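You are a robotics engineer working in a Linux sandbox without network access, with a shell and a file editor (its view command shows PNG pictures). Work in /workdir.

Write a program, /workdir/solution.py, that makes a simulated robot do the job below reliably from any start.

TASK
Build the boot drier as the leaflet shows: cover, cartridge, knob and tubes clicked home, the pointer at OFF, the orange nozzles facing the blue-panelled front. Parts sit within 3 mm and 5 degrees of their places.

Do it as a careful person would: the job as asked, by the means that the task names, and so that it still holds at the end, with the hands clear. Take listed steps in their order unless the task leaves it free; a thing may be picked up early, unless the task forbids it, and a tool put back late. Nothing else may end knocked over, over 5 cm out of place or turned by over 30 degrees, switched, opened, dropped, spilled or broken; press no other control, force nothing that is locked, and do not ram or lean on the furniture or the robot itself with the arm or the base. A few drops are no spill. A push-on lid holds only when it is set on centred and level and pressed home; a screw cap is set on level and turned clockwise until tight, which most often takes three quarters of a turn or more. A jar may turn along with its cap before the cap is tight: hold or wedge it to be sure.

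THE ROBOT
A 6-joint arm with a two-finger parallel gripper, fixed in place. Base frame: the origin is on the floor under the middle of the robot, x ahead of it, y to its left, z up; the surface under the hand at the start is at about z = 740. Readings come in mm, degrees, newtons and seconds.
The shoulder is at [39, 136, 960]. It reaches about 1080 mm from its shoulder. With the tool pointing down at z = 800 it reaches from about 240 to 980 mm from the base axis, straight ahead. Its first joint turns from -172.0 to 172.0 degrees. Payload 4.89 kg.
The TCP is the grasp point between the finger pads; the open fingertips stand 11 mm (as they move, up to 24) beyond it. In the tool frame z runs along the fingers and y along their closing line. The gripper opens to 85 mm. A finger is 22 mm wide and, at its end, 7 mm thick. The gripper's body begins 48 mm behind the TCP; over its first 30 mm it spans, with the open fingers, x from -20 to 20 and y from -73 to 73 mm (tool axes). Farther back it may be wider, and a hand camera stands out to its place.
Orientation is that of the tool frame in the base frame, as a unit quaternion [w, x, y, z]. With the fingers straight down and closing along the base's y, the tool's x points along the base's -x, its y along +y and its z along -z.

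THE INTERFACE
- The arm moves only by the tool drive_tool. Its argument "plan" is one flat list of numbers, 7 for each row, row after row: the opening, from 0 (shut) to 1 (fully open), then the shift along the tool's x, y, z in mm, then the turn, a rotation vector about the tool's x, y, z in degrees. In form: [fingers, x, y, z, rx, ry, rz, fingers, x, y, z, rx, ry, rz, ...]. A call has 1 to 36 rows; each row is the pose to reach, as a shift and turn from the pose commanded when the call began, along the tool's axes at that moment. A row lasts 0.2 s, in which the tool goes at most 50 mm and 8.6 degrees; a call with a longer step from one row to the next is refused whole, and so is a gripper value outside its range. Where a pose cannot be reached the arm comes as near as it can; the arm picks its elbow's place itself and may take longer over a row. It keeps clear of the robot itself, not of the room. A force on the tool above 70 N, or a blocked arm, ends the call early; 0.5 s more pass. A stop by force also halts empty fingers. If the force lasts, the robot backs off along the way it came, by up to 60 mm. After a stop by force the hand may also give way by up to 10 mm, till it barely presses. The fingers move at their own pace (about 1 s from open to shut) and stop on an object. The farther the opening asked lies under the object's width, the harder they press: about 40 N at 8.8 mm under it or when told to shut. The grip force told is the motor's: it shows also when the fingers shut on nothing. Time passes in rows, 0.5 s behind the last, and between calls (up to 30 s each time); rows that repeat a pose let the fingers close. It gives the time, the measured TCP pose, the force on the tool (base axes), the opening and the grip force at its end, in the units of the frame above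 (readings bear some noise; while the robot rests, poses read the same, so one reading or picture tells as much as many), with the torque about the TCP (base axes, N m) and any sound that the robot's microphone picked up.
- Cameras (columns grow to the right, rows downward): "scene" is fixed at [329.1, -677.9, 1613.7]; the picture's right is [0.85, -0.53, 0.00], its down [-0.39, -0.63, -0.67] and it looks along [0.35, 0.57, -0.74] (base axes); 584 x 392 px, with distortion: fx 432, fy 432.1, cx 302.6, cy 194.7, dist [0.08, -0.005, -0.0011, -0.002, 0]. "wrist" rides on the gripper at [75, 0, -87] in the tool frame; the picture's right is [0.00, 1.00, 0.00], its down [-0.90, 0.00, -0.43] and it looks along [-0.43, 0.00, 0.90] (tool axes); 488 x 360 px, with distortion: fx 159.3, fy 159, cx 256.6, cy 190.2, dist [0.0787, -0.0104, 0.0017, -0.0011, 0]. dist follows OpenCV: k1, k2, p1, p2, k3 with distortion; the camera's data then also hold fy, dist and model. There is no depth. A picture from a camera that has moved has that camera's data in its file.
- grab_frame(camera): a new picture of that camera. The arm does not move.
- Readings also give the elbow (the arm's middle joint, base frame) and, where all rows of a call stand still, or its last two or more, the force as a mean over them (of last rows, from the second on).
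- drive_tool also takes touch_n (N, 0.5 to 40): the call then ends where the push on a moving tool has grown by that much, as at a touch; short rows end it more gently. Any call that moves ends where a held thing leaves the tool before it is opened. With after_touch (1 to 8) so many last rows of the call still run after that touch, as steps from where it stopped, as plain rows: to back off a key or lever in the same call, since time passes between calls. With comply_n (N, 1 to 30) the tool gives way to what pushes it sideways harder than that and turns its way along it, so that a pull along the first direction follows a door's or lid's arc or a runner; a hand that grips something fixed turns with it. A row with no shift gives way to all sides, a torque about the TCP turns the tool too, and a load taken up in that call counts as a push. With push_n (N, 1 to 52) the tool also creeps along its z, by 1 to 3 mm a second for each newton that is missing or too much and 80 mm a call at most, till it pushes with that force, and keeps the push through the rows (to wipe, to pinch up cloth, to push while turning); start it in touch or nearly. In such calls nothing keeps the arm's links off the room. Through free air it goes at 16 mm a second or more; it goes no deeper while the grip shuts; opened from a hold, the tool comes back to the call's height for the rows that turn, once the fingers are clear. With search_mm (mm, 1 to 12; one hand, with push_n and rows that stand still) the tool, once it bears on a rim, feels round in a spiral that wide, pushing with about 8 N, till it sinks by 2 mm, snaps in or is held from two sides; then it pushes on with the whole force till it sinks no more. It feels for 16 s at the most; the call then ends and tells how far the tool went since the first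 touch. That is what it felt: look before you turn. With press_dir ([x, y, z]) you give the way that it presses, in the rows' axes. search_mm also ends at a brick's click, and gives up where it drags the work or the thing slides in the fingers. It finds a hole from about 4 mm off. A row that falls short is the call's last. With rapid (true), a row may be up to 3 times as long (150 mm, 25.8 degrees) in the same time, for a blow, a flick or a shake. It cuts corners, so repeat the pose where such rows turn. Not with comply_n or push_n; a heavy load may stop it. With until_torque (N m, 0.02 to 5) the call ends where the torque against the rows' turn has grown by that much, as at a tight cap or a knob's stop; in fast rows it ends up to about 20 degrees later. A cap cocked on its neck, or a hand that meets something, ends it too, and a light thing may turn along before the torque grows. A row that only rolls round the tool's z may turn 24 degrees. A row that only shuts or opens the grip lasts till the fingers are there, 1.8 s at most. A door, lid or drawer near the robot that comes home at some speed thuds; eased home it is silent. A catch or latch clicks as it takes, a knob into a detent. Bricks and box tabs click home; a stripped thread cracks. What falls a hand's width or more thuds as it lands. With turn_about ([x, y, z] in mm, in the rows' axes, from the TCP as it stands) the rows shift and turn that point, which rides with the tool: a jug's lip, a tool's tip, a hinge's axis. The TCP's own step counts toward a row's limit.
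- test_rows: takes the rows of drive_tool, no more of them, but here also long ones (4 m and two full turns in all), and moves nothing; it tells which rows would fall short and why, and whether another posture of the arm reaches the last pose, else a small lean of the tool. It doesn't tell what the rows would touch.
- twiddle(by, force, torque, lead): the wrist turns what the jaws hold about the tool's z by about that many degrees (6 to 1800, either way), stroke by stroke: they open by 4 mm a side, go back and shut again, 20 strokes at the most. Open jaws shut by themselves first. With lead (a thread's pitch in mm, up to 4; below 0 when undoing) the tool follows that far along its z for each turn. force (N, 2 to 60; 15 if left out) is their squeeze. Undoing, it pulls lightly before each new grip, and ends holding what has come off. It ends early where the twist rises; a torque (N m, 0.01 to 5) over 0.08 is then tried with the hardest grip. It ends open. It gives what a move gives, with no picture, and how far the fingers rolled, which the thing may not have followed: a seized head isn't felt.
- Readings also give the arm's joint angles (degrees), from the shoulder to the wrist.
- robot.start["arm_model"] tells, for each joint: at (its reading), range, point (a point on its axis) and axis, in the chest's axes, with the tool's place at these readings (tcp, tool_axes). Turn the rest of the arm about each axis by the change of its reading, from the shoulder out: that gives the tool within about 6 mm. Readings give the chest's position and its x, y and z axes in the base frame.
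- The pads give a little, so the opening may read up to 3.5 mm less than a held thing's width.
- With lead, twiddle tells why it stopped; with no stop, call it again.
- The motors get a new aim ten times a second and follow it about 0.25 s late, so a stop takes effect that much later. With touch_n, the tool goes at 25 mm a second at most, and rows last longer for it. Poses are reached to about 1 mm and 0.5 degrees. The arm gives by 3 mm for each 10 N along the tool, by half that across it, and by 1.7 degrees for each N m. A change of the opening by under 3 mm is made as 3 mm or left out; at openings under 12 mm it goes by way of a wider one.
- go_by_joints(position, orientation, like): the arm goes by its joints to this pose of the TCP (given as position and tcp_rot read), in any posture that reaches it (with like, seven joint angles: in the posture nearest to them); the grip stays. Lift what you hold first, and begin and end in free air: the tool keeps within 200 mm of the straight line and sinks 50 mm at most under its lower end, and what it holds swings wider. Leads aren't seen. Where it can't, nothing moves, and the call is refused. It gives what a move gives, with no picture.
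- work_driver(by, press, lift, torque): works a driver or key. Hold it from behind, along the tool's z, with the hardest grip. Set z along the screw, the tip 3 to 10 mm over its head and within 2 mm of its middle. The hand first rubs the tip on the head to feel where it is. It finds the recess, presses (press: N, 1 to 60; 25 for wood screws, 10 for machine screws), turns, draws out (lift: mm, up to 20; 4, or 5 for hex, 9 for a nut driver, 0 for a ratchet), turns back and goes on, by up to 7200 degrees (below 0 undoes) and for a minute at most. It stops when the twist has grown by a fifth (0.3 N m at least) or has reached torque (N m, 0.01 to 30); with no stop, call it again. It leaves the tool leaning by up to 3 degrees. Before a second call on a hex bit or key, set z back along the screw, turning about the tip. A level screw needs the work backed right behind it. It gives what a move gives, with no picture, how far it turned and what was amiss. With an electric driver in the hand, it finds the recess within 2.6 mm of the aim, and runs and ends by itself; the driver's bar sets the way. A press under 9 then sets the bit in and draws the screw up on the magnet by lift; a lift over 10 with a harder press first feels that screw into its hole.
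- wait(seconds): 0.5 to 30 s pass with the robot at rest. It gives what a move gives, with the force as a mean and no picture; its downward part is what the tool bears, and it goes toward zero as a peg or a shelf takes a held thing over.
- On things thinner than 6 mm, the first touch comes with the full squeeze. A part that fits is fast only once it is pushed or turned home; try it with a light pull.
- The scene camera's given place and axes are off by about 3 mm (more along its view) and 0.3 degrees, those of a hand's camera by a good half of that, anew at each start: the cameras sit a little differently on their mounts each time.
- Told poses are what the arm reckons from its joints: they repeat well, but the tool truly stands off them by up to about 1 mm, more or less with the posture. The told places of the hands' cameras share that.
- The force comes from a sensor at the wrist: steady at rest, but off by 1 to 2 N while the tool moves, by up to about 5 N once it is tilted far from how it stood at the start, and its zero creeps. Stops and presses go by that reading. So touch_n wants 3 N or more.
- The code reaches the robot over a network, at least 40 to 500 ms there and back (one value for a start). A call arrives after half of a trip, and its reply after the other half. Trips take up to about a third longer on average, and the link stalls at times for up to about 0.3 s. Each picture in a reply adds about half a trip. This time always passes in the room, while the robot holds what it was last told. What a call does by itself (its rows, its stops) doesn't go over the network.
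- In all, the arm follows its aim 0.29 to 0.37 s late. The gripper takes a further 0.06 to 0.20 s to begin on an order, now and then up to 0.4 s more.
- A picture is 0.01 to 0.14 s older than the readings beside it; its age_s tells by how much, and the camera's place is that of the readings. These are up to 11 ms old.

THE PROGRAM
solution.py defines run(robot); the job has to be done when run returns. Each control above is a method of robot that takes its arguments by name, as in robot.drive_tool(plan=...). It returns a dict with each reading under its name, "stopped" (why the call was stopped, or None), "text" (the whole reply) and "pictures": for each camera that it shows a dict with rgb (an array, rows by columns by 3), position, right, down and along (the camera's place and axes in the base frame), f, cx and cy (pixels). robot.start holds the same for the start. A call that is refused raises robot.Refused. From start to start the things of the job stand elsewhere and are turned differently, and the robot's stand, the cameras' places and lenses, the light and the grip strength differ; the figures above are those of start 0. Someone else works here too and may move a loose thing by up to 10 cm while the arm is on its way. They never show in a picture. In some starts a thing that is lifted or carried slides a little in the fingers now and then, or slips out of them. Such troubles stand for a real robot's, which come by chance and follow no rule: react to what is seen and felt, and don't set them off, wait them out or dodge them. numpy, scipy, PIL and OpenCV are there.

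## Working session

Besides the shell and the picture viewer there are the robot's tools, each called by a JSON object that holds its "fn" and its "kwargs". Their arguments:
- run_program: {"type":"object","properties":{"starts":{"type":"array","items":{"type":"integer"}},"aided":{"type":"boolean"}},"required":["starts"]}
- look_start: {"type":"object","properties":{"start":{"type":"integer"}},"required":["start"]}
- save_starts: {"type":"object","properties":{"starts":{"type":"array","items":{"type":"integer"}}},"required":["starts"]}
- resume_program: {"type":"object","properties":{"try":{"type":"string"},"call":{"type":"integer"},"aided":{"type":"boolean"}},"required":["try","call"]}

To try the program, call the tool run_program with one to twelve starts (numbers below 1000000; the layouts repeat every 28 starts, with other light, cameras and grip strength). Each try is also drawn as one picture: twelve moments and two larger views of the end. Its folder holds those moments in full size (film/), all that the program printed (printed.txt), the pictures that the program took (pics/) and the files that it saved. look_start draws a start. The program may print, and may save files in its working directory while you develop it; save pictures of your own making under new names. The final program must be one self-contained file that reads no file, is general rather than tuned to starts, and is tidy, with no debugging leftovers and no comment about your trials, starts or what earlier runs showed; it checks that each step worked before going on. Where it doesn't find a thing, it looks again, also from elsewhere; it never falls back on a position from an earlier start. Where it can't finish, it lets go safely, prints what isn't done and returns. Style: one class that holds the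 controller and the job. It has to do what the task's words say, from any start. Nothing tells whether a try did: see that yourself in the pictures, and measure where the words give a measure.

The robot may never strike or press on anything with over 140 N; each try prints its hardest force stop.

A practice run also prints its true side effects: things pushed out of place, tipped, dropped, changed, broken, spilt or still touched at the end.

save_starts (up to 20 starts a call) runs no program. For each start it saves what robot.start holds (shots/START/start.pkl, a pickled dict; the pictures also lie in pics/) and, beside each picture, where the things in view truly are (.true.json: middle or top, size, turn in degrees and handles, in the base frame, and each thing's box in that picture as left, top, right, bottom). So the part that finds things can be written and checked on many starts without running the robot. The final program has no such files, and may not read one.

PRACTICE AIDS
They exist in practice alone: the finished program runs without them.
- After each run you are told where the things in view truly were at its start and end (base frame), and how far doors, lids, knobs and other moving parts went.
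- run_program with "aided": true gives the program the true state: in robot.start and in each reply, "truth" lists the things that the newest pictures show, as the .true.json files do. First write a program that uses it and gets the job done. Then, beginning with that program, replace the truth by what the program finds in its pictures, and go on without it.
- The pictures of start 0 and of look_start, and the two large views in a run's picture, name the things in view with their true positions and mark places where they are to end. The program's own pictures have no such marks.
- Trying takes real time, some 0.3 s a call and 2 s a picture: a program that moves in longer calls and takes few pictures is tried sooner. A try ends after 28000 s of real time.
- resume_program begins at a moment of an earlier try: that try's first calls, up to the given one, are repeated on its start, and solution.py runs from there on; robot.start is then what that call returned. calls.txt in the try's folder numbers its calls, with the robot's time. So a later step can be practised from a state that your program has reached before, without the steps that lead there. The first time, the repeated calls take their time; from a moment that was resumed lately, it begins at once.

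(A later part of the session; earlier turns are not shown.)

```bash
cd /workdir && cat src/2_vision.py
```

```text
# ---------------------------------------------------------------- pictures

# Hues as (log red/green, log blue/green), with the table's top as neutral.
HUES = {"orange": (0.54, -0.83), "yellow": (0.10, -1.03), "blue": (-0.32, 0.47), "green": (-0.64, -0.43)}


def ramp(value, low, high):
    return np.clip((value - low) / (high - low), 0, 1)


def neutral_colour(images):
    """The colour of the table's top: the commonest bright and pale one."""
    pixels = np.vstack([image[:len(image) // 2].reshape(-1, 3) for image in images]) + 1e-3
    pale = pixels[np.ptp(pixels, axis=1) < 0.25 * pixels.max(1)]
    pale = pale[pale[:, 1] >= np.percentile(pale[:, 1], 40)]
    warmth = pale[:, 1] / pale[:, 2]
    return np.median(pale[warmth >= np.percentile(warmth, 35)], axis=0)


def make_view(picture, white, mount=np.eye(4), tool=None, opening=OPEN):
    """A picture without distortion, with its camera's pose and a mask of what the hand leaves free."""
    u, _, vt = np.linalg.svd(np.array([picture["right"], picture["down"], picture["along"]], float).T)
    told = shift(picture["position"])
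    told[:3, :3] = u @ vt
    given = np.array([[picture["f"], 0, picture["cx"]], [0, picture.get("fy", picture["f"]), picture["cy"]],
                      [0, 0, 1]], float)
    rows, columns = picture["rgb"].shape[:2]
    size = (int(columns * 1.15), int(rows * 1.15))
    lens = np.array([[1.25 * picture["f"], 0, 1.15 * picture["cx"]], [0, 1.25 * picture["f"], 1.15 * picture["cy"]],
                     [0, 0, 1]], float)
    mx, my = cv2.initUndistortRectifyMap(given, np.array(picture.get("dist", np.zeros(5)), float), None, lens,
                                         size, cv2.CV_32FC1)
    rgb = cv2.remap(picture["rgb"].astype(np.float32), mx, my, cv2.INTER_CUBIC, borderMode=cv2.BORDER_REPLICATE)
    free = ((mx > 1) & (my > 1) & (mx < columns - 2) & (my < rows - 2)).astype(np.uint8)
    view = Record(raw=np.maximum(rgb, 0) + 2, white=white, told=told, pose=told @ mount, lens=lens, maps={})
    if tool is not None:
        for piece in hand_outline(opening):
            corners = project(view, carry(tool, piece), 6.0)
            cv2.fillConvexPoly(free, cv2.convexHull(np.round(corners).astype(np.int32)), 0)
    view.free = cv2.erode(free, np.ones((5, 5), np.uint8)).astype(np.float32)
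    return view


def project(view, points, nearest=1.0):
    q = (np.asarray(points) - view.pose[:3, 3]) @ view.pose[:3, :3]
    return q[..., :2] / np.maximum(q[..., 2:], nearest) * view.lens[0, 0] + view.lens[:2, 2]


def sample(image, pixels):
    pixels = np.asarray(pixels, np.float32)
    table = pixels[None] if pixels.ndim == 2 else pixels
    values = cv2.remap(image, table[..., 0], table[..., 1], cv2.INTER_LINEAR)
    return values[0] if pixels.ndim == 2 else values


def picture_map(view, name):
    """The balanced picture ("rgb"), or how much each pixel looks like a named colour, from 0 to 1."""
    if name not in view.maps:
        if name == "rgb":
            value = view.raw / view.white
        else:
            r, g, b = cv2.split(np.log(cv2.GaussianBlur(picture_map(view, "rgb"), (0, 0), 0.8)))
            red, blue = r - g, b - g
            if name in HUES:
                hue = np.array(HUES[name]) / np.dot(HUES[name], HUES[name])
                along, across = red * hue[0] + blue * hue[1], red * hue[1] - blue * hue[0]
                least = 0.55 if name == "orange" else 0.35
                value = ramp(along, least, least + 0.2) * ramp(np.abs(across) / np.maximum(along, 0.1), 0.38, 0.22)
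            elif name == "dark":
                value = ramp(g, -0.4, -0.65) * ramp(np.hypot(red + 0.07, blue - 0.1), 0.33, 0.2)
            elif name == "wood":
                value = ramp(red - blue, 0.2, 0.35) * ramp(red, 0.05, 0.12) * ramp(blue, -0.1, -0.18)
            elif name == "pale":
                value = ramp(g, -0.65, -0.4) * ramp(np.hypot(red, blue - 0.03), 0.22, 0.12)
            else:
                value = (ramp(cv2.GaussianBlur(blue, (0, 0), 1.2), 0.01, 0.03) * ramp(g, -0.5, -0.12)
                         * ramp(np.hypot(red, blue - 0.05), 0.14, 0.08))
        view.maps[name] = value.astype(np.float32)
    return view.maps[name]


def level_to_picture(view, corner, step, z):
    """The homography from a grid on a level plane to a view's pixels."""
    grid = np.array([[step, 0, corner[0]], [0, step, corner[1]], [0, 0, z], [0, 0, 1]])
    return view.lens @ inverse(view.pose)[:3] @ grid


def votes(views, colour, corner, step, cells, z):
    """For each cell of a level grid, the share of the views that show this colour there."""
    total, count = np.zeros((2, cells, cells), np.float32)
    flags = cv2.INTER_LINEAR | cv2.WARP_INVERSE_MAP
    index = np.arange(cells, dtype=np.float32)
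    for view in views:
        h = level_to_picture(view, corner, step, z)
        ahead = h[2, 0] * index + h[2, 1] * index[:, None] + h[2, 2] > 20
        free = cv2.warpPerspective(view.free, h, (cells, cells), flags=flags) * ahead
        total += free * cv2.warpPerspective(picture_map(view, colour), h, (cells, cells), flags=flags)
        count += free
    return total / np.maximum(count, min(2, len(views)) * 0.75)


def search(views, template, poses, centre, radius, step, count):
    """Slides a template of (colour, points, weight) over the table in each pose; gives its best places."""
    margin = int(max(np.linalg.norm(points, axis=1).max() for _, points, _ in template) / step) + 2
    span = 2 * int(radius / step) + 1
    corner = np.asarray(centre[:2]) - (span // 2 + margin) * step
    planes = {}
    best, which = np.full((span, span), -9, np.float32), np.zeros((span, span), int)
    for k, pose in enumerate(poses):
        score = np.zeros((span, span), np.float32)
        for colour, points, weight in template:
            points = carry(pose, points)
            for (i, j), z in zip(np.round(points[:, :2] / step).astype(int) + margin, 6 * np.round(points[:, 2] / 6)):
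                if (colour, z) not in planes:
                    planes[colour, z] = votes(views, colour, corner, step, span + 2 * margin, z)
                score += weight / len(points) * planes[colour, z][j:j + span, i:i + span]
        which[score > best] = k
        best = np.maximum(best, score)
    found = []
    for _ in range(count):
        j, i = np.unravel_index(best.argmax(), best.shape)
        found.append((best[j, i], shift(corner + (np.array([i, j]) + margin) * step, 0) @ poses[which[j, i]]))
        cv2.circle(best, (int(i), int(j)), int(28 / step), -9, -1)
    return found


# ---------------------------------------------------------------- fitting shapes to pictures

def contour(view, feature, pose):
    """Points along a feature's edge (in its own frame) and the edge's outward normals in the picture."""
    eye = carry(inverse(pose), view.pose[:3, 3])
    nothing = np.zeros((0, 3)), np.zeros((0, 2))
    if feature.facing is not None and angle_between(eye - feature.hulls[0].mean(0), feature.facing) > 72:
        return nothing
    polygons = []
    for hull in feature.hulls:
        world = carry(pose, hull)
        if ((world - view.pose[:3, 3]) @ view.pose[:3, 2]).min() < 20:
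            return nothing
        pixels = project(view, world)
        order = cv2.convexHull(pixels.astype(np.float32), returnPoints=False)[:, 0]
        sides = np.roll(pixels[order], -1, 0) - pixels[order]
        lengths = np.linalg.norm(sides, axis=1) + 1e-9
        polygons.append((hull[order], pixels[order], sides, lengths, sides[:, ::-1] * [1, -1] / lengths[:, None]))
    points, normals = [], []
    for k, (corners, pixels, sides, lengths, outward) in enumerate(polygons):
        ends = np.r_[0, np.cumsum(lengths)]
        along = np.arange(0.5, ends[-1], max(2.5, ends[-1] / 120))
        i = np.searchsorted(ends, along, "right") - 1
        part = ((along - ends[i]) / lengths[i])[:, None]
        here = pixels[i] + part * sides[i]
        keep = np.ones(len(i), bool)
        for m, (_, others, _, _, beyond) in enumerate(polygons):
            if m != k:
                outside = (here @ beyond.T - (others * beyond).sum(1)).max(1)
                keep &= outside < -0.7 if feature.window else outside > 0.05
        points.append((corners[i] + part * (np.roll(corners, -1, 0)[i] - corners[i]))[keep])
        normals.append(outward[i][keep])
    return np.vstack(points), np.vstack(normals)


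def hidden(view, points, solids):
    """Which points lie behind the solids, seen from the view."""
    rays = view.pose[:3, 3] - points
    rays /= np.linalg.norm(rays, axis=1)[:, None]
    middle = points.mean(0) + np.arange(0, 260, 20)[:, None] * rays.mean(0)
    spread = np.linalg.norm(points - points.mean(0), axis=1).max() + 15
    near = [s for s in solids if distance_to([s], middle).min() < spread]
    return distance_to(near, points[:, None] + rays[:, None] * np.arange(8, 260, 12)[:, None]).min(1) < -1


def find_edges(view, feature, pose, reach, blockers):
    """Looks across a feature's expected edge, up to reach pixels each way, for the edge in the picture."""
    points, normals = contour(view, feature, pose)
    if len(points):
        pixels = project(view, carry(pose, points))
        keep = np.minimum(sample(view.free, pixels + normals), sample(view.free, pixels - normals)) > 0.99
        if keep.any():
            keep &= ~hidden(view, carry(pose, points), blockers)
        points, normals, pixels = points[keep], normals[keep], pixels[keep]
    if len(points) < 4:
        return None
    offsets = np.arange(-reach - 2.5, reach + 2.6, 0.5)
    lines = pixels[:, None] + normals[:, None] * offsets[:, None]
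    sideways = (normals[:, ::-1] * [1, -1])[:, None]
    colours = sum(sample(picture_map(view, "rgb"), lines + k * sideways) for k in (-1.2, 0, 1.2)) / 3
    blur = max(0.9 * (reach - 2), 0.01)
    colours = ndimage.gaussian_filter1d(colours, blur, axis=1, mode="nearest")
    slope = (colours[:, 6:-2] - colours[:, 2:-6]) * (0.5 + 0.15 * blur)
    strength = slope.mean(2) * feature.sign if feature.sign else np.sqrt((slope ** 2).mean(2))
    merit = strength * np.exp(-0.5 * (offsets[4:-4] / (reach + 0.5)) ** 2) * (sample(view.free, lines)[:, 4:-4] > 0.99)
    inside = outside = np.ones(len(points))
    if feature.colour not in (None, "white"):
        like = sample(picture_map(view, feature.colour), lines)
        inside, outside = like[:, len(offsets) // 2 - 5], 1 - like[:, len(offsets) // 2 + 5]
        merit = merit * (0.1 + like[:, :-8]) * (1.25 - like[:, 8:])
    peaks = (strength[:, 1:-1] >= strength[:, :-2]) & (strength[:, 1:-1] > strength[:, 2:])
    rows, k = np.arange(len(points)), (merit[:, 1:-1] * peaks).argmax(1) + 1
    before, top, after = strength[rows, k - 1], strength[rows, k], strength[rows, k + 1]
    offset = offsets[4:-4][k] + 0.25 * np.clip((before - after) / np.minimum(before - 2 * top + after, -1e-9), -1, 1)
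    weight = ramp(top, 0.008, 0.03) * peaks[rows, k - 1] * (merit[rows, k] > 0)
    return Record(view=view, feature=feature, points=points, normals=normals, offset=offset, weight=weight, inside=inside,
                  outside=outside, found=pixels + normals * offset[:, None])


def fit(views, features, pose, pivot, slack, axes=np.eye(4), reaches=(6, 4, 3, 2, 1.5), blockers=(), mount=None):
    """Moves a pose until its features lie on the pictures' edges.

    slack tells how freely it may shift along and turn about the given axes. With mount, the camera's
    pose on the hand is fitted as well. The score runs from 0 (nothing fits) to 1.
    """
    about = shift(carry(pose, pivot) - axes[:3, 3]) @ axes
    local = inverse(about) @ pose
    slack = np.r_[slack, [2, 2, 3, 0.25, 0.25, 0.25] if mount is not None else []]
    x = np.zeros(len(slack))

    def state(values):
        if mount is not None:
            for view in views:
                view.pose = view.told @ shift(values[6:9]) @ turn(values[9:])
        return about @ shift(values[:3]) @ turn(values[3:6]) @ local

    def misses(values):
        now = state(values)
        return np.hstack([((project(e.view, carry(now, e.points)) - e.found) * e.normals).sum(1) for e in edges])

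    for reach in (*reaches, None):
        now = state(x)
        edges = [find_edges(v, f, now, reach or 2.0, blockers) for v in views for f in features]
        edges = [e for e in edges if e]
        if not edges:
            return Record(pose=pose, score=0.0, marks=0.0, count=0, mount=mount)
        weight = np.hstack([e.weight for e in edges])
        if reach is None:
            break
        miss = misses(x)
        slopes = np.array([(misses(x + d) - miss) / 0.01 for d in 0.01 * np.eye(len(x))]).T
        change = np.zeros(len(x))
        for _ in range(4):
            w = 0.3 * weight / (1 + ((miss + slopes @ change) / (0.3 * reach)) ** 2) / (0.15 + 0.2 * reach) ** 2
            change = -np.linalg.solve(slopes.T @ (slopes * w[:, None]) + np.diag(slack ** -2.0),
                                      slopes.T @ (w * miss) + x / slack ** 2)
        x = x + change
    offset, inside, outside = (np.hstack([getattr(e, name) for e in edges]) for name in ("offset", "inside", "outside"))
    support = weight * np.exp(-0.5 * (offset / 0.8) ** 2)
    marked = np.hstack([[e.feature.window] * len(e.weight) for e in edges])
    return Record(pose=now, count=len(weight), marks=support[marked].mean() - 0.4 if marked.any() else 0.0,
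                  score=support.mean() * np.sqrt(inside.mean() * outside.mean()) * ramp(len(weight), 5, 25),
                  mount=shift(x[6:9]) @ turn(x[9:]) if mount is not None else None)


def point_knob(views, pose):
    """The knob's pose, turned so that its pointer lies on the brightest spoke of its top."""
    angles = np.arange(0, 360, 3)
    spokes = np.array([carry(pose @ turn(Z * a), [(0, r, 20.4) for r in (6, 9, 12, 15)]) for a in angles])
    brightness = np.zeros(len(angles))
    for view in views:
        pixels = project(view, spokes)
        seen = sample(view.free, pixels) * sample(picture_map(view, "rgb"), pixels).mean(2)
        brightness += np.median(seen, axis=1) / np.linalg.norm(view.pose[:3, 3] - pose[:3, 3]) ** 2
    return pose @ turn(Z * angles[brightness.argmax()])


def fit_part(views, kind, pose, pivot, slack, **options):
    if kind is KNOB:
        pose = point_knob(views, fit(views, kind.features[:1], pose, pivot, slack, **options).pose)
        options["reaches"] = (3, 2, 1.5)
    return fit(views, kind.features, pose, pivot, slack, **options)


def levelled(kind, pose):
    """The nearest pose in which the part could rest on a level floor."""
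    spins = [turn(Z * a) for a in ALL_ROUND] if kind is KNOB else kind.symmetries
    up = max((pose[:3, :3] @ (rest @ spin)[2, :3] for rest in kind.rests for spin in spins), key=lambda u: u[2])
    axis = np.cross(up, Z)
    middle = carry(pose, kind.middle)
    return shift(middle) @ turn(axis / (np.linalg.norm(axis) + 1e-9) * angle_between(up, Z)) @ shift(-middle) @ pose


def refit_part(views, kind, pose, blockers, freedom=4.0):
    """The best fit near a pose: resting level or, where that clearly fits better, tilted or end for end."""
    fits = []
    flips = [np.eye(4)] + [shift(kind.middle) @ turn(Y * 180) @ shift(-kind.middle)] * (kind is not NOZZLE)
    for doubt, flip in zip((0.0, 0.02), flips):
        level = fit_part(views, kind, levelled(kind, pose @ flip), kind.middle,
                         (freedom, freedom, freedom / 2, 0.05, 0.05, 2 * freedom), blockers=blockers)
        tilted = fit_part(views, kind, pose @ flip, kind.middle, (freedom,) * 3 + (2 * freedom,) * 3, blockers=blockers)
        fits += [(level.score + 0.4 * level.marks - doubt, level), (tilted.score + 0.4 * tilted.marks - doubt - 0.07, tilted)]
    return max(fits, key=lambda f: f[0])[1]


def resting(kind, rest, yaw, floor):
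    """The pose of a part that rests on a floor with its middle over the origin."""
    pose = turn(Z * yaw) @ rest @ shift(-kind.middle)
    return shift(0, 0, floor - carry(pose, kind.points)[:, 2].min()) @ pose


def rest_yaws(kind, rest):
    upright = abs(rest[2, 2]) > 0.99
    if upright and (len(kind.symmetries) > 2 or kind is KNOB):
        return [0]
    return range(0, 180 if len(kind.symmetries) == 2 else 360, 12)


def part_template(kind, rest):
    """Where a resting part shows its colour and where not; only its upper face tells a white part from the table."""
    core, shell = kind.core - kind.middle, kind.shell - kind.middle
    if kind.colour == "white":
        up = rest[2, :3]
        top = ((kind.points - kind.middle) @ up).max()
        core, shell = (points + np.outer(top - points @ up, up) for points in (core, shell))
        shell = shell[distance_to(kind.solids, shell + kind.middle) > 6]
    return [(kind.colour, core, 1.0), (kind.colour, shell, -0.7)]


def find_parts(views, kind, rests, floor, centre, radius, blockers, count):
    """Fitted poses of things that look like this kind of part, the best first."""
    found = []
    for rest in rests:
        template = part_template(kind, rest)
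        poses = [resting(kind, rest, yaw, floor + BOARD / 2) @ shift(kind.middle) for yaw in rest_yaws(kind, rest)]
        for score, pose in search(views, template, poses, centre, radius, 4.0, count):
            pose = pose @ shift(-kind.middle)
            if score > 0.15 and np.median(distance_to(blockers, carry(pose, kind.core))) > 0:
                seen = refit_part(views, kind, pose, blockers, 8.0)
                seen.merit = seen.score * score * (1.0 if rest is kind.rests[0] else 0.92)
                if np.median(distance_to(blockers, carry(seen.pose, kind.core))) > 0:
                    found.append(seen)
    return sorted(found, key=lambda f: -f.merit)


def unit_template(done):
    """What the unit looks like once these steps are done."""
    deck = np.array([(x, y, DECK) for x in (-140, -70, 0, 70, 140) for y in (-84, 0, 84) if (x, y) != (0, 84)])
    template = [("pale", deck, 1.5)]
    template += [(s.kind.colour, carry(s.pose, s.kind.core[:10]), 0.4) for s in done if s.kind is not FILTER]
    taken = [tuple(s.pose[:2, 3]) for s in done]
    for place in (TRAY, *REAR_SOCKETS, *FRONT_SOCKETS):
        if place not in taken:
            spots = oblong(44, 12, 72, *place) if place == TRAY else oblong(9, 9, 74, *place)
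            template.append(("dark", spots, 0.4))
    return template


def unit_features(done):
    """The unit's open sockets and the parts that are fixed on it, as features in its frame."""
    topmost = {tuple(s.pose[:2, 3]): s for s in done}
    features = [feature for place, feature in OPENINGS.items() if place not in topmost]
    for step in topmost.values():
        if step.kind.name not in ("filter", "knob", "nozzle"):
            features += [Record(**{**vars(f), "hulls": [carry(step.pose, h) for h in f.hulls]})
                         for f in step.kind.features]
    return features


def find_unit(views, done, table, centre, radius, blockers=()):
    poses = [shift(0, 0, table) @ turn(Z * yaw) for yaw in range(0, 360, 5)]
    fits = [fit(views, unit_features(done), pose, Z * DECK, (9, 9, 0.01, 0.01, 0.01, 5), reaches=(8, 6, 4, 3, 2),
                blockers=blockers) for _, pose in search(views, unit_template(done), poses, centre, radius, 5.0, 3)]
    return max(fits, key=lambda f: f.score)


def surface_points(views, table):
    """Points on whatever stands on the table, found where neighbouring views match in pattern."""
    def blur(image):
        return cv2.blur(image, (7, 7))

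    greys = [np.log(picture_map(v, "rgb")).mean(2).astype(np.float32) for v in views]
    eyes = np.array([v.pose[:3, 3] for v in views])
    rows, columns = greys[0].shape
    levels = table + np.arange(-18, 300, 6)
    clouds = []
    for view, grey, eye in zip(views, greys, eyes):
        mean = blur(grey)
        contrast = np.sqrt(np.maximum(blur(grey * grey) - mean ** 2, 1e-6))
        partners = np.argsort(np.linalg.norm(eyes - eye, axis=1))[1:5]
        best, height = np.zeros((2, rows, columns), np.float32)
        for z in levels:
            to_level = inverse(level_to_picture(view, (0, 0), 1, z))
            first, second = np.zeros((2, rows, columns), np.float32)
            for k in partners:
                h = level_to_picture(views[k], (0, 0), 1, z) @ to_level
                other, free = (cv2.warpPerspective(image, h, (columns, rows), flags=cv2.INTER_LINEAR | cv2.WARP_INVERSE_MAP)
                               for image in (greys[k], views[k].free))
                level = blur(other)
                match = free * (blur(grey * other) - mean * level) / (
                    contrast * np.sqrt(np.maximum(blur(other * other) - level ** 2, 1e-4)))
                first, second = np.maximum(first, match), np.maximum(second, np.minimum(first, match))
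            height[second > best] = z
            best = np.maximum(best, second)
        v, u = np.nonzero((best > 0.8) & (contrast > 0.04) & (view.free > 0) & (height > table + 16))
        rays = np.c_[u, v, np.ones(len(u))] @ (view.pose[:3, :3] @ inverse(view.lens)).T
        clouds.append(eye + rays * ((height[v, u] - eye[2]) / np.minimum(rays[:, 2], -0.05))[:, None])
    trees = [cKDTree(cloud) for cloud in clouds]
    points = np.vstack(clouds)
    points = points[np.unique(np.round(points / 6), axis=0, return_index=True)[1]]
    seen = sum(tree.query(points, 3, distance_upper_bound=7)[0][:, 2] < 7 for tree in trees)
    return points[seen >= 3]


def find_leaflet(points, table):
    """The slab of a leaflet (420 x 297, leaning back by 30 degrees) that runs through most of the points."""
    best = np.zeros((0, 3))
    for yaw in range(0, 360, 2):
        frame = shift(0, 0, table) @ turn(Z * yaw) @ turn(Y * 30)
        local = carry(inverse(frame), points)
        counts, ends = np.histogram(local[:, 0], np.arange(-1500, 1500, 5))
        local = local[np.abs(local[:, 0] - ends[np.convolve(counts, [1, 1], "valid").argmax() + 1]) < 6]
        if len(local) > len(best):
            best, pose = local, frame
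    if len(best) < 250:
        return []
    best = best[np.abs(best[:, 1] - np.median(best[:, 1])) < 300]
    left, right = np.percentile(best[:, 1], (0.5, 99.5))
    foot = np.median(best[:, 0]) * np.tan(np.radians(30))
    return placed([block(30, max(840 - (right - left), 424), foot, foot + 305, np.median(best[:, 0]) + 13,
                         (left + right) / 2)], pose)
```

```bash
cd /workdir && cat src/3_arm.py && sed -n 1,270p src/4_job.py
```

```text
# ---------------------------------------------------------------- the arm

SHOULDER = np.array([60.0, 0.0, 960.0])
UPPER_ARM, FOREARM, SIDESTEP, WRIST, HAND = 425.0, 392.0, 134.0, 100.0, 242.0
DOWN = turn(Y * 180)
ARM_RADII = [52] * 4 + [48] * 3


def joints_for(tools):
    """Rows of swing, shoulder, elbow and the hand's pitch, lean and roll, in radians."""
    tools = np.reshape(tools, (-1, 4, 4))
    x, y, z = (tools[:, :3, 3] - HAND * tools[:, :3, 2] - SHOULDER).T
    swing = np.arctan2(y, x) - np.arcsin(SIDESTEP / np.maximum(np.hypot(x, y), SIDESTEP))
    m = Rotation.from_rotvec(-swing[:, None] * Z).as_matrix() @ tools[:, :3, :3] @ DOWN[:3, :3]
    pitch, roll = np.arctan2(m[:, 0, 2], m[:, 2, 2]), np.arctan2(m[:, 1, 0], m[:, 1, 1])
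    lean = -np.arcsin(np.clip(m[:, 1, 2], -1, 1))
    out, up = x * np.cos(swing) + y * np.sin(swing) - WRIST * np.cos(pitch), z + WRIST * np.sin(pitch)
    elbow = np.arccos(np.clip((out ** 2 + up ** 2 - UPPER_ARM ** 2 - FOREARM ** 2) / (2 * UPPER_ARM * FOREARM), -1, 1))
    shoulder = np.arctan2(out, up) - np.arctan2(FOREARM * np.sin(elbow), UPPER_ARM + FOREARM * np.cos(elbow))
    return np.c_[swing, shoulder, elbow, pitch, lean, roll]


def joint_margin(joints):
    """How far (degrees) the joints are from the ends of the ranges that the job keeps to."""
    degrees = np.degrees(joints)
    return np.minimum(degrees - (-160, -60, 12, -75, -65, -173), (160, 108, 158, 60, 65, 173) - degrees).min(1)


def arm_points(joints):
    """The middle of the wrist, then the centres of balls that fill the wrist's first link and the forearm."""
    swing, shoulder, elbow, pitch = joints[:, :4].T
    ahead = np.c_[np.cos(swing), np.sin(swing), 0 * swing]
    left = np.cross(Z, ahead)

    def link(angle):
        return np.sin(angle)[:, None] * ahead + np.cos(angle)[:, None] * Z

    forearm, wrist = link(shoulder + elbow), link(pitch + np.pi / 2)
    end = SHOULDER + UPPER_ARM * link(shoulder) + FOREARM * forearm
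    return np.stack([end + SIDESTEP * left + WRIST * wrist, end + SIDESTEP * left - 15 * wrist, end + 65 * left,
                     end - 5 * left] + [end - back * forearm for back in (70, 150, 230)], axis=1)


def tools_at(joints):
    tools = np.tile(np.eye(4), (len(joints), 1, 1))
    tools[:, :3, :3] = (Rotation.from_rotvec(joints[:, :1] * Z)
                        * Rotation.from_euler("YXZ", joints[:, 3:])).as_matrix() @ DOWN[:3, :3]
    tools[:, :3, 3] = arm_points(joints)[:, 0] + HAND * tools[:, :3, 2]
    return tools


def straight(start, goal, step):
    """Poses along the straight line from one pose to another, at most step apart."""
    way, twist = goal[:3, 3] - start[:3, 3], rotation_of(inverse(start) @ goal)
    count = int(max(np.linalg.norm(way) / step, np.linalg.norm(twist) / min(step, 6))) + 1
    return np.array([shift(way * k / count) @ start @ turn(twist * k / count) for k in range(1, count + 1)])


def swinging(start, goal):
    """Poses from one pose to another as the joints turn evenly."""
    first, last = joints_for([start, goal])
    probe = tools_at(np.linspace(first, last, 21))
    steps = inverse(probe[:-1]) @ probe[1:]
    count = int(20 * max(np.linalg.norm(steps[:, :3, 3], axis=1).max() / 40,
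                         np.linalg.norm(rotation_of(steps), axis=1).max() / 7)) + 1
    return tools_at(np.linspace(first, last, count + 1)[1:])


def raised(pose, level, way):
    """The pose drawn back along a way up to a level, and in towards the shoulder as far as reach demands."""
    pose = shift(way * (level - pose[2, 3]) / max(way[2], 0.5)) @ pose
    inward = (SHOULDER - pose[:3, 3]) * (1, 1, 0)
    choices = np.array([shift(inward * share) @ pose for share in np.arange(0, 0.5, 0.01)])
    return choices[np.argmax(joints_for(choices)[:, 2] > np.radians(14))]


def hand_down(position, yaw, lean=0.0):
    return shift(position) @ turn(Z * yaw) @ DOWN @ turn(Y * lean)


# ---------------------------------------------------------------- the job

GUARD = 10.0          # N: the touch that ends a move towards things
HOVER = 22.0          # height of a carried part over its place while both are looked at
HOPELESS = 70.0       # effort beyond which a pose is not tried
SURE = 0.4            # least score of a fit that is believed
ATTEMPTS = 12


class BootDrier:
    """Moves the arm, keeps track of the things on the table and puts the drier together.

    A RuntimeError stands for a setback: the step is then taken up again from a new look.
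    """

    def __init__(self, robot):
        self.robot = robot
        self.clicked = False
        self.take(robot.start)
        self.opening = OPEN
        self.white = np.ones(3)
        self.mount = np.eye(4)
        self.table = 740.0
        self.unit = None
        self.done = []
        self.loose = []
        self.held = None
        self.last_seen = None
        self.fixtures = []
        self.clutter = cKDTree([SHOULDER])
        self.spots = np.zeros((0, 3))

    # ------------------------------------------------------------ moving

    def take(self, reply):
        self.tool = shift(reply["position"])
        self.tool[:3, :3] = Rotation.from_quat(np.roll(reply["tcp_rot"], -1)).as_matrix()
        self.width, self.force = reply["width"], np.array(reply["wrist_force"], float)
        self.clicked |= any(sound in str(reply.get("heard")) for sound in ("snap", "click"))
        return reply

    def drive(self, poses, **stops):
        """Sends the tool through the poses; tells why it was stopped on the way, if it was."""
        poses = np.array([*poses, poses[-1]])
        while len(poses):
            rows = inverse(self.tool) @ poses[:16]
            plan = np.c_[np.full(len(rows), self.opening / OPEN), rows[:, :3, 3], rotation_of(rows)]
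            stopped = self.take(self.robot.drive_tool(plan=plan.ravel().tolist(), **stops))["stopped"]
            emptied = bool(stopped) and "left the tool" in stopped
            if emptied:
                self.take(self.robot.wait(seconds=1.0))
            if self.held and self.width < self.held.width - 8:
                name, self.last_seen, self.held = self.held.kind.name, (self.tool @ self.held.in_hand)[:3, 3], None
                raise RuntimeError(f"the {name} slipped out of the fingers")
            if stopped and not emptied:
                return stopped
            poses = poses[np.linalg.norm(poses[:16, :3, 3] - self.tool[:3, 3], axis=1).argmin() if emptied else 16:]
        return None

    def follow(self, poses, **stops):
        stopped = self.drive(poses, **stops)
        if stopped:
            self.drive(straight(self.tool, self.tool @ shift(0, 0, -15), 5))
            raise RuntimeError(f"a move was cut short ({stopped})")

    def go(self, goal, step=30.0, **stops):
        self.follow(straight(self.tool, goal, step), **stops)

    def set_fingers(self, opening):
        self.opening = min(opening, OPEN)
        self.drive([self.tool] * 2)

    def lower(self, distance):
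        """Goes down slowly, at most this far, until something is touched."""
        self.drive(straight(self.tool, shift(0, 0, -distance) @ self.tool, 2.5), touch_n=6)

    def push(self, force, **options):
        """Presses straight down with a force, then takes the strain out of the arm."""
        before = self.force
        self.drive([self.tool] * 5, push_n=force, press_dir=(-self.tool[2, :3]).tolist(), **options)
        load = (self.force - before) @ self.tool[:3, :3]
        self.drive([self.tool @ shift(load * (0.17, 0.17, 0.34))])

    def travel(self, goal, opening=None):
        """Rises, swings over and sinks to the goal, by the lowest way that has room to spare."""
        if opening is not None:
            self.opening = min(opening, OPEN)
        width = self.held.width if self.held else max(self.opening, self.width)
        far = np.linalg.norm((goal - self.tool)[:2, 3]) > 90
        ways = []
        for rise in (0, 30, 60, 100, 140, 190, 250):
            level = max(self.tool[2, 3], goal[2, 3]) + rise
            for slant, (out, back) in enumerate(((Z, Z), (-self.tool[:3, 2], -goal[:3, 2]))):
                top, over = raised(self.tool, level, out), raised(goal, level, back)
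                legs = [straight(self.tool, top, 30), swinging(top, over), straight(over, goal, 20)]
                cost = self.crowding(np.vstack([legs[0], legs[2]]), width, loaded=True).sum()
                cost += self.crowding(legs[1], width, loaded=True, spare=15.0, floor=160.0 * far).sum()
                ways.append((cost + 0.03 * rise + 0.2 * slant, top, over, legs))
        _, top, over, legs = min(ways, key=lambda way: way[0])
        if len(legs[0]) > 1:
            self.go(top)
        self.follow(swinging(self.tool, over))
        if np.linalg.norm((goal - self.tool)[:3, 3]) > 2:
            self.go(goal, 20, touch_n=GUARD)

    # ------------------------------------------------------------ room to move

    def part_solids(self, skip=None):
        things = [(step.kind, self.unit @ step.pose) for step in self.done]
        things += [(part.kind, part.pose) for part in self.loose if part is not skip]
        return [solid for kind, pose in things for solid in placed(kind.solids, pose)]

    def all_solids(self, skip=None):
        unit = placed(UNIT_SOLIDS, self.unit) if self.unit is not None else []
        return unit + self.fixtures + self.part_solids(skip)

    def gaps(self, points, skip=None):
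        """How far each point is from the nearest thing on the table."""
        low, high = points.reshape(-1, 3).min(0), points.reshape(-1, 3).max(0)
        near = [s for s in self.all_solids(skip)
                if np.linalg.norm(s.pose[:3, 3] - np.clip(s.pose[:3, 3], low, high)) < np.linalg.norm(s.half) + 150]
        return np.minimum(distance_to(near, points), self.clutter.query(points, distance_upper_bound=150)[0])

    def crowding(self, tools, opening, skip=None, loaded=False, spare=0.0, floor=0.0):
        """For each tool pose, a cost that soars as the hand, arm or load nears a thing or a joint its end."""
        joints = joints_for(tools)
        margin = joint_margin(joints)
        cost, ok = np.full(len(tools), 1e3), margin > 0
        if ok.any():
            balls = hand_balls(opening)
            if loaded and self.held:
                core = carry(self.held.in_hand, self.held.kind.core)
                balls = np.vstack([balls, np.c_[core, np.full(len(core), 6.0)]])
            centres = np.einsum("nij,bj->nbi", tools[ok, :3, :3], balls[:, :3]) + tools[ok, None, :3, 3]
            centres = np.concatenate([centres, arm_points(joints[ok])], axis=1)
            gap = np.minimum(self.gaps(centres, skip), centres[..., 2] - self.table - floor)
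            gap = np.maximum(gap - np.r_[balls[:, 3], ARM_RADII] - spare, -12)
            pads, rest = gap[:, :PAD_BALLS].min(1), gap[:, PAD_BALLS:].min(1)
            cost[ok] = np.minimum(12 * np.exp(-pads / 1.5) + 3 * np.exp(-pads / 6) + 50 * np.exp(-rest / 5)
                                  + 8 * np.exp(-margin[ok] / 5), 500)
        return cost

    def effort(self, tools, width, skip=None):
        """How awkward it is to come to each of these tool poses, hold there and leave again."""
        lean = np.degrees(np.arccos(np.clip(-tools[:, 2, 2], -1, 1)))
        cost = 0.1 * lean + (lean / 25) ** 2 + np.where(lean < 62, 0, 1e3)
        cost += 0.2 * np.abs(joints_for(tools)[:, 5] - joints_for(self.tool)[0, 5])
        worst = np.zeros(len(tools))
        for play, up, back in ((PLAY, 0, 0), (0, 0, 0), (0, 45, 0), (PLAY, 0, 75), (PLAY, 0, 35), (0, 20, 0)):
            live = cost + worst < HOPELESS
            if live.any():
                poses = shift(0, 0, up) @ tools[live] @ shift(0, 0, -back)
                worst[live] = np.maximum(worst[live], self.crowding(poses, width + play, skip))
        return cost + worst

    def grip_efforts(self, part, pose):
        """The effort of each of a part's grips (rows) in each of its symmetries (columns) at a pose."""
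        kind = part.kind
        tools = pose @ kind.symmetries @ np.array([grip.pose for grip in kind.grips])[:, None]
        widths = np.array([grip.width for grip in kind.grips])
        efforts = np.zeros(tools.shape[:2])
        for width in set(widths):
            chosen = tools[widths == width]
            efforts[widths == width] = self.effort(chosen.reshape(-1, 4, 4), width, part).reshape(chosen.shape[:2])
        return efforts

    def stopovers(self, part, near):
        """Poses in which a part may be put down on bare table, as steps in the unit's frame."""
        if not len(self.spots):
            return []
        room = np.minimum(self.spots[:, 2], self.gaps(np.c_[self.spots[:, :2], [self.table + 30] * len(self.spots)], part))
        merit = (np.minimum(room, 130) - 0.12 * np.abs(np.hypot(*self.spots[:, :2].T) - 560)
                 - 0.04 * np.linalg.norm(self.spots[:, :2] - near[:2], axis=1))
        spot = inverse(self.unit) @ shift(*self.spots[merit.argmax(), :2], 0)
        return [Record(kind=part.kind, depth=0, pose=spot @ resting(part.kind, rest, yaw, self.table))
                for rest in part.kind.rests if rest[2, 2] > -0.5 for yaw in rest_yaws(part.kind, rest)[::3]]

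    def choose_grip(self, part, step):
        """The easiest grip, and where to take the part with it: to its place, or aside for a better grip."""
        kind = part.kind
        own = np.array([grip.cost for grip in kind.grips])
        taking = self.grip_efforts(part, part.pose)
        placing = 1.5 * self.grip_efforts(part, self.unit @ step.pose).min(1)
        targets, costs = [step], [own + taking.min(1) + placing]
        stops = self.stopovers(part, part.pose[:3, 3]) if costs[0].min() > 45 else []
        if stops:
            there = np.array([own + self.grip_efforts(part, self.unit @ stop.pose).min(1) for stop in stops])
            onward = (there + placing).min(1)
            onward = np.minimum(onward, ((there[:, None] + there).min(2) + onward + 25).min(1))
            targets, costs = targets + stops, costs + list(taking.min(1) + there + onward[:, None] + 25)
        target, index = np.unravel_index(np.argmin(costs), np.shape(costs))
        if taking[index].min() > HOPELESS or np.min(costs) > 4 * HOPELESS:
            self.forget(part)
            raise RuntimeError(f"there is no room to take the {kind.name}")
        grip = kind.grips[index]
        return kind.symmetries[taking[index].argmin()] @ grip.pose, grip.width, targets[target]

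    # ------------------------------------------------------------ looking

    def look(self):
        picture = self.robot.grab_frame(camera="wrist")["pictures"]["wrist"]
        return make_view(picture, self.white, self.mount, self.tool, np.clip(self.width, 0, OPEN))

    def look_from(self, poses):
        views = []
        for pose in poses:
            choices = np.array([raised(pose, pose[2, 3] + rise, Z) for rise in (0, 50, 100, 150)])
            cost = self.crowding(choices, OPEN, loaded=True, spare=20.0) + np.arange(4)
            self.travel(choices[cost.argmin()], None if self.held else OPEN)
            views.append(self.look())
        return views

    def sweep(self, bearing):
        """Views of the whole working area round a bearing, from a near and a far arc."""
        stations = [(480, 410, 0, a) for a in (33, 11, -11, -33)] + [(720, 380, -12, a) for a in (-33, -11, 11, 33)]
        return self.look_from([turn(Z * (bearing + a)) @ hand_down((radius, 0, self.table + height), 0, lean)
                               for radius, height, lean, a in stations])

    def look_round(self, centre):
        frame = shift(*centre[:2], self.table) @ turn(Z * heading(centre))
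        return self.look_from([frame @ hand_down((x, y, 250), yaw, -8)
                               for x, y, yaw in ((-40, -110, 20), (20, 0, 0), (-40, 110, -20))])

    def survey(self):
        """Finds the unit, calibrates the hand's camera on it, and finds the parts and all that is in the way."""
        scene = self.robot.start["pictures"]["scene"]
        guess = find_unit([make_view(scene, neutral_colour([scene["rgb"]]))], [], self.table, (450, 0), 650)
        for bearing in [heading(guess.pose[:3, 3]) if guess.score > SURE else 0, -45, 45]:
            views = self.sweep(bearing)
            self.white = neutral_colour([view.raw for view in views])
            for view in views:
                view.white = self.white
            unit = find_unit(views, [], self.table, turn(Z * bearing)[:2, 0] * 600, 500)
            if unit.score > SURE:
                break
        else:
            raise RuntimeError("the blower unit is not to be seen")
        self.unit = unit.pose
        above = shift(*unit.pose[:2, 3], self.table + DECK) @ turn(Z * heading(unit.pose[:3, 3]))
        close = self.look_from([above @ hand_down((0, 0, 0), yaw, lean) @ shift(-20, 0, -140)
                                for yaw, lean in ((60, -15), (-30, 0), (-120, 15))])
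        unit = fit(views + close, unit_features([]), unit.pose, Z * DECK, (5, 5, 3, 0.01, 0.01, 3),
                   reaches=(6, 4, 3, 2, 1.5, 1.5), mount=np.eye(4))
        if unit.score > SURE:
            self.unit, self.mount, self.table = unit.pose, unit.mount, unit.pose[2, 3]
        for view in views:
            view.pose = view.told @ self.mount
        self.take_stock(views, self.unit[:3, 3], 640, False)
        self.map_table(views)

    def take_stock(self, views, centre, radius, fallen):
        """Looks for the parts that are still needed and not known; fallen ones may lie any way up, also on the unit."""
        for kind in (LONG_TUBE, SHORT_TUBE, NOZZLE, CAP, COVER, CARTRIDGE, KNOB, FILTER):
            missing = (sum(step.kind is kind for step in STEPS[len(self.done):])
                       - sum(part.kind is kind for part in self.loose))
            if missing <= 0:
                continue
            rests = kind.rests if fallen else kind.rests[:2 if kind is CARTRIDGE else 1]
            blockers = placed(UNIT_SOLIDS, self.unit) + self.part_solids()
            found = find_parts(views, kind, rests, self.table, centre, radius, blockers, 4 if fallen else 7)
            if fallen:
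                found += find_parts(views, kind, rests, self.table + DECK, self.unit[:3, 3], 170, blockers, 3)
            for seen in sorted(found, key=lambda f: -f.merit):
                apart = np.median(distance_to(self.part_solids(), carry(seen.pose, kind.core))) > 3
                if missing and apart and seen.score > SURE and seen.merit > 0.27:
                    self.loose.append(Record(kind=kind, pose=seen.pose, views=views))
                    missing -= 1
```

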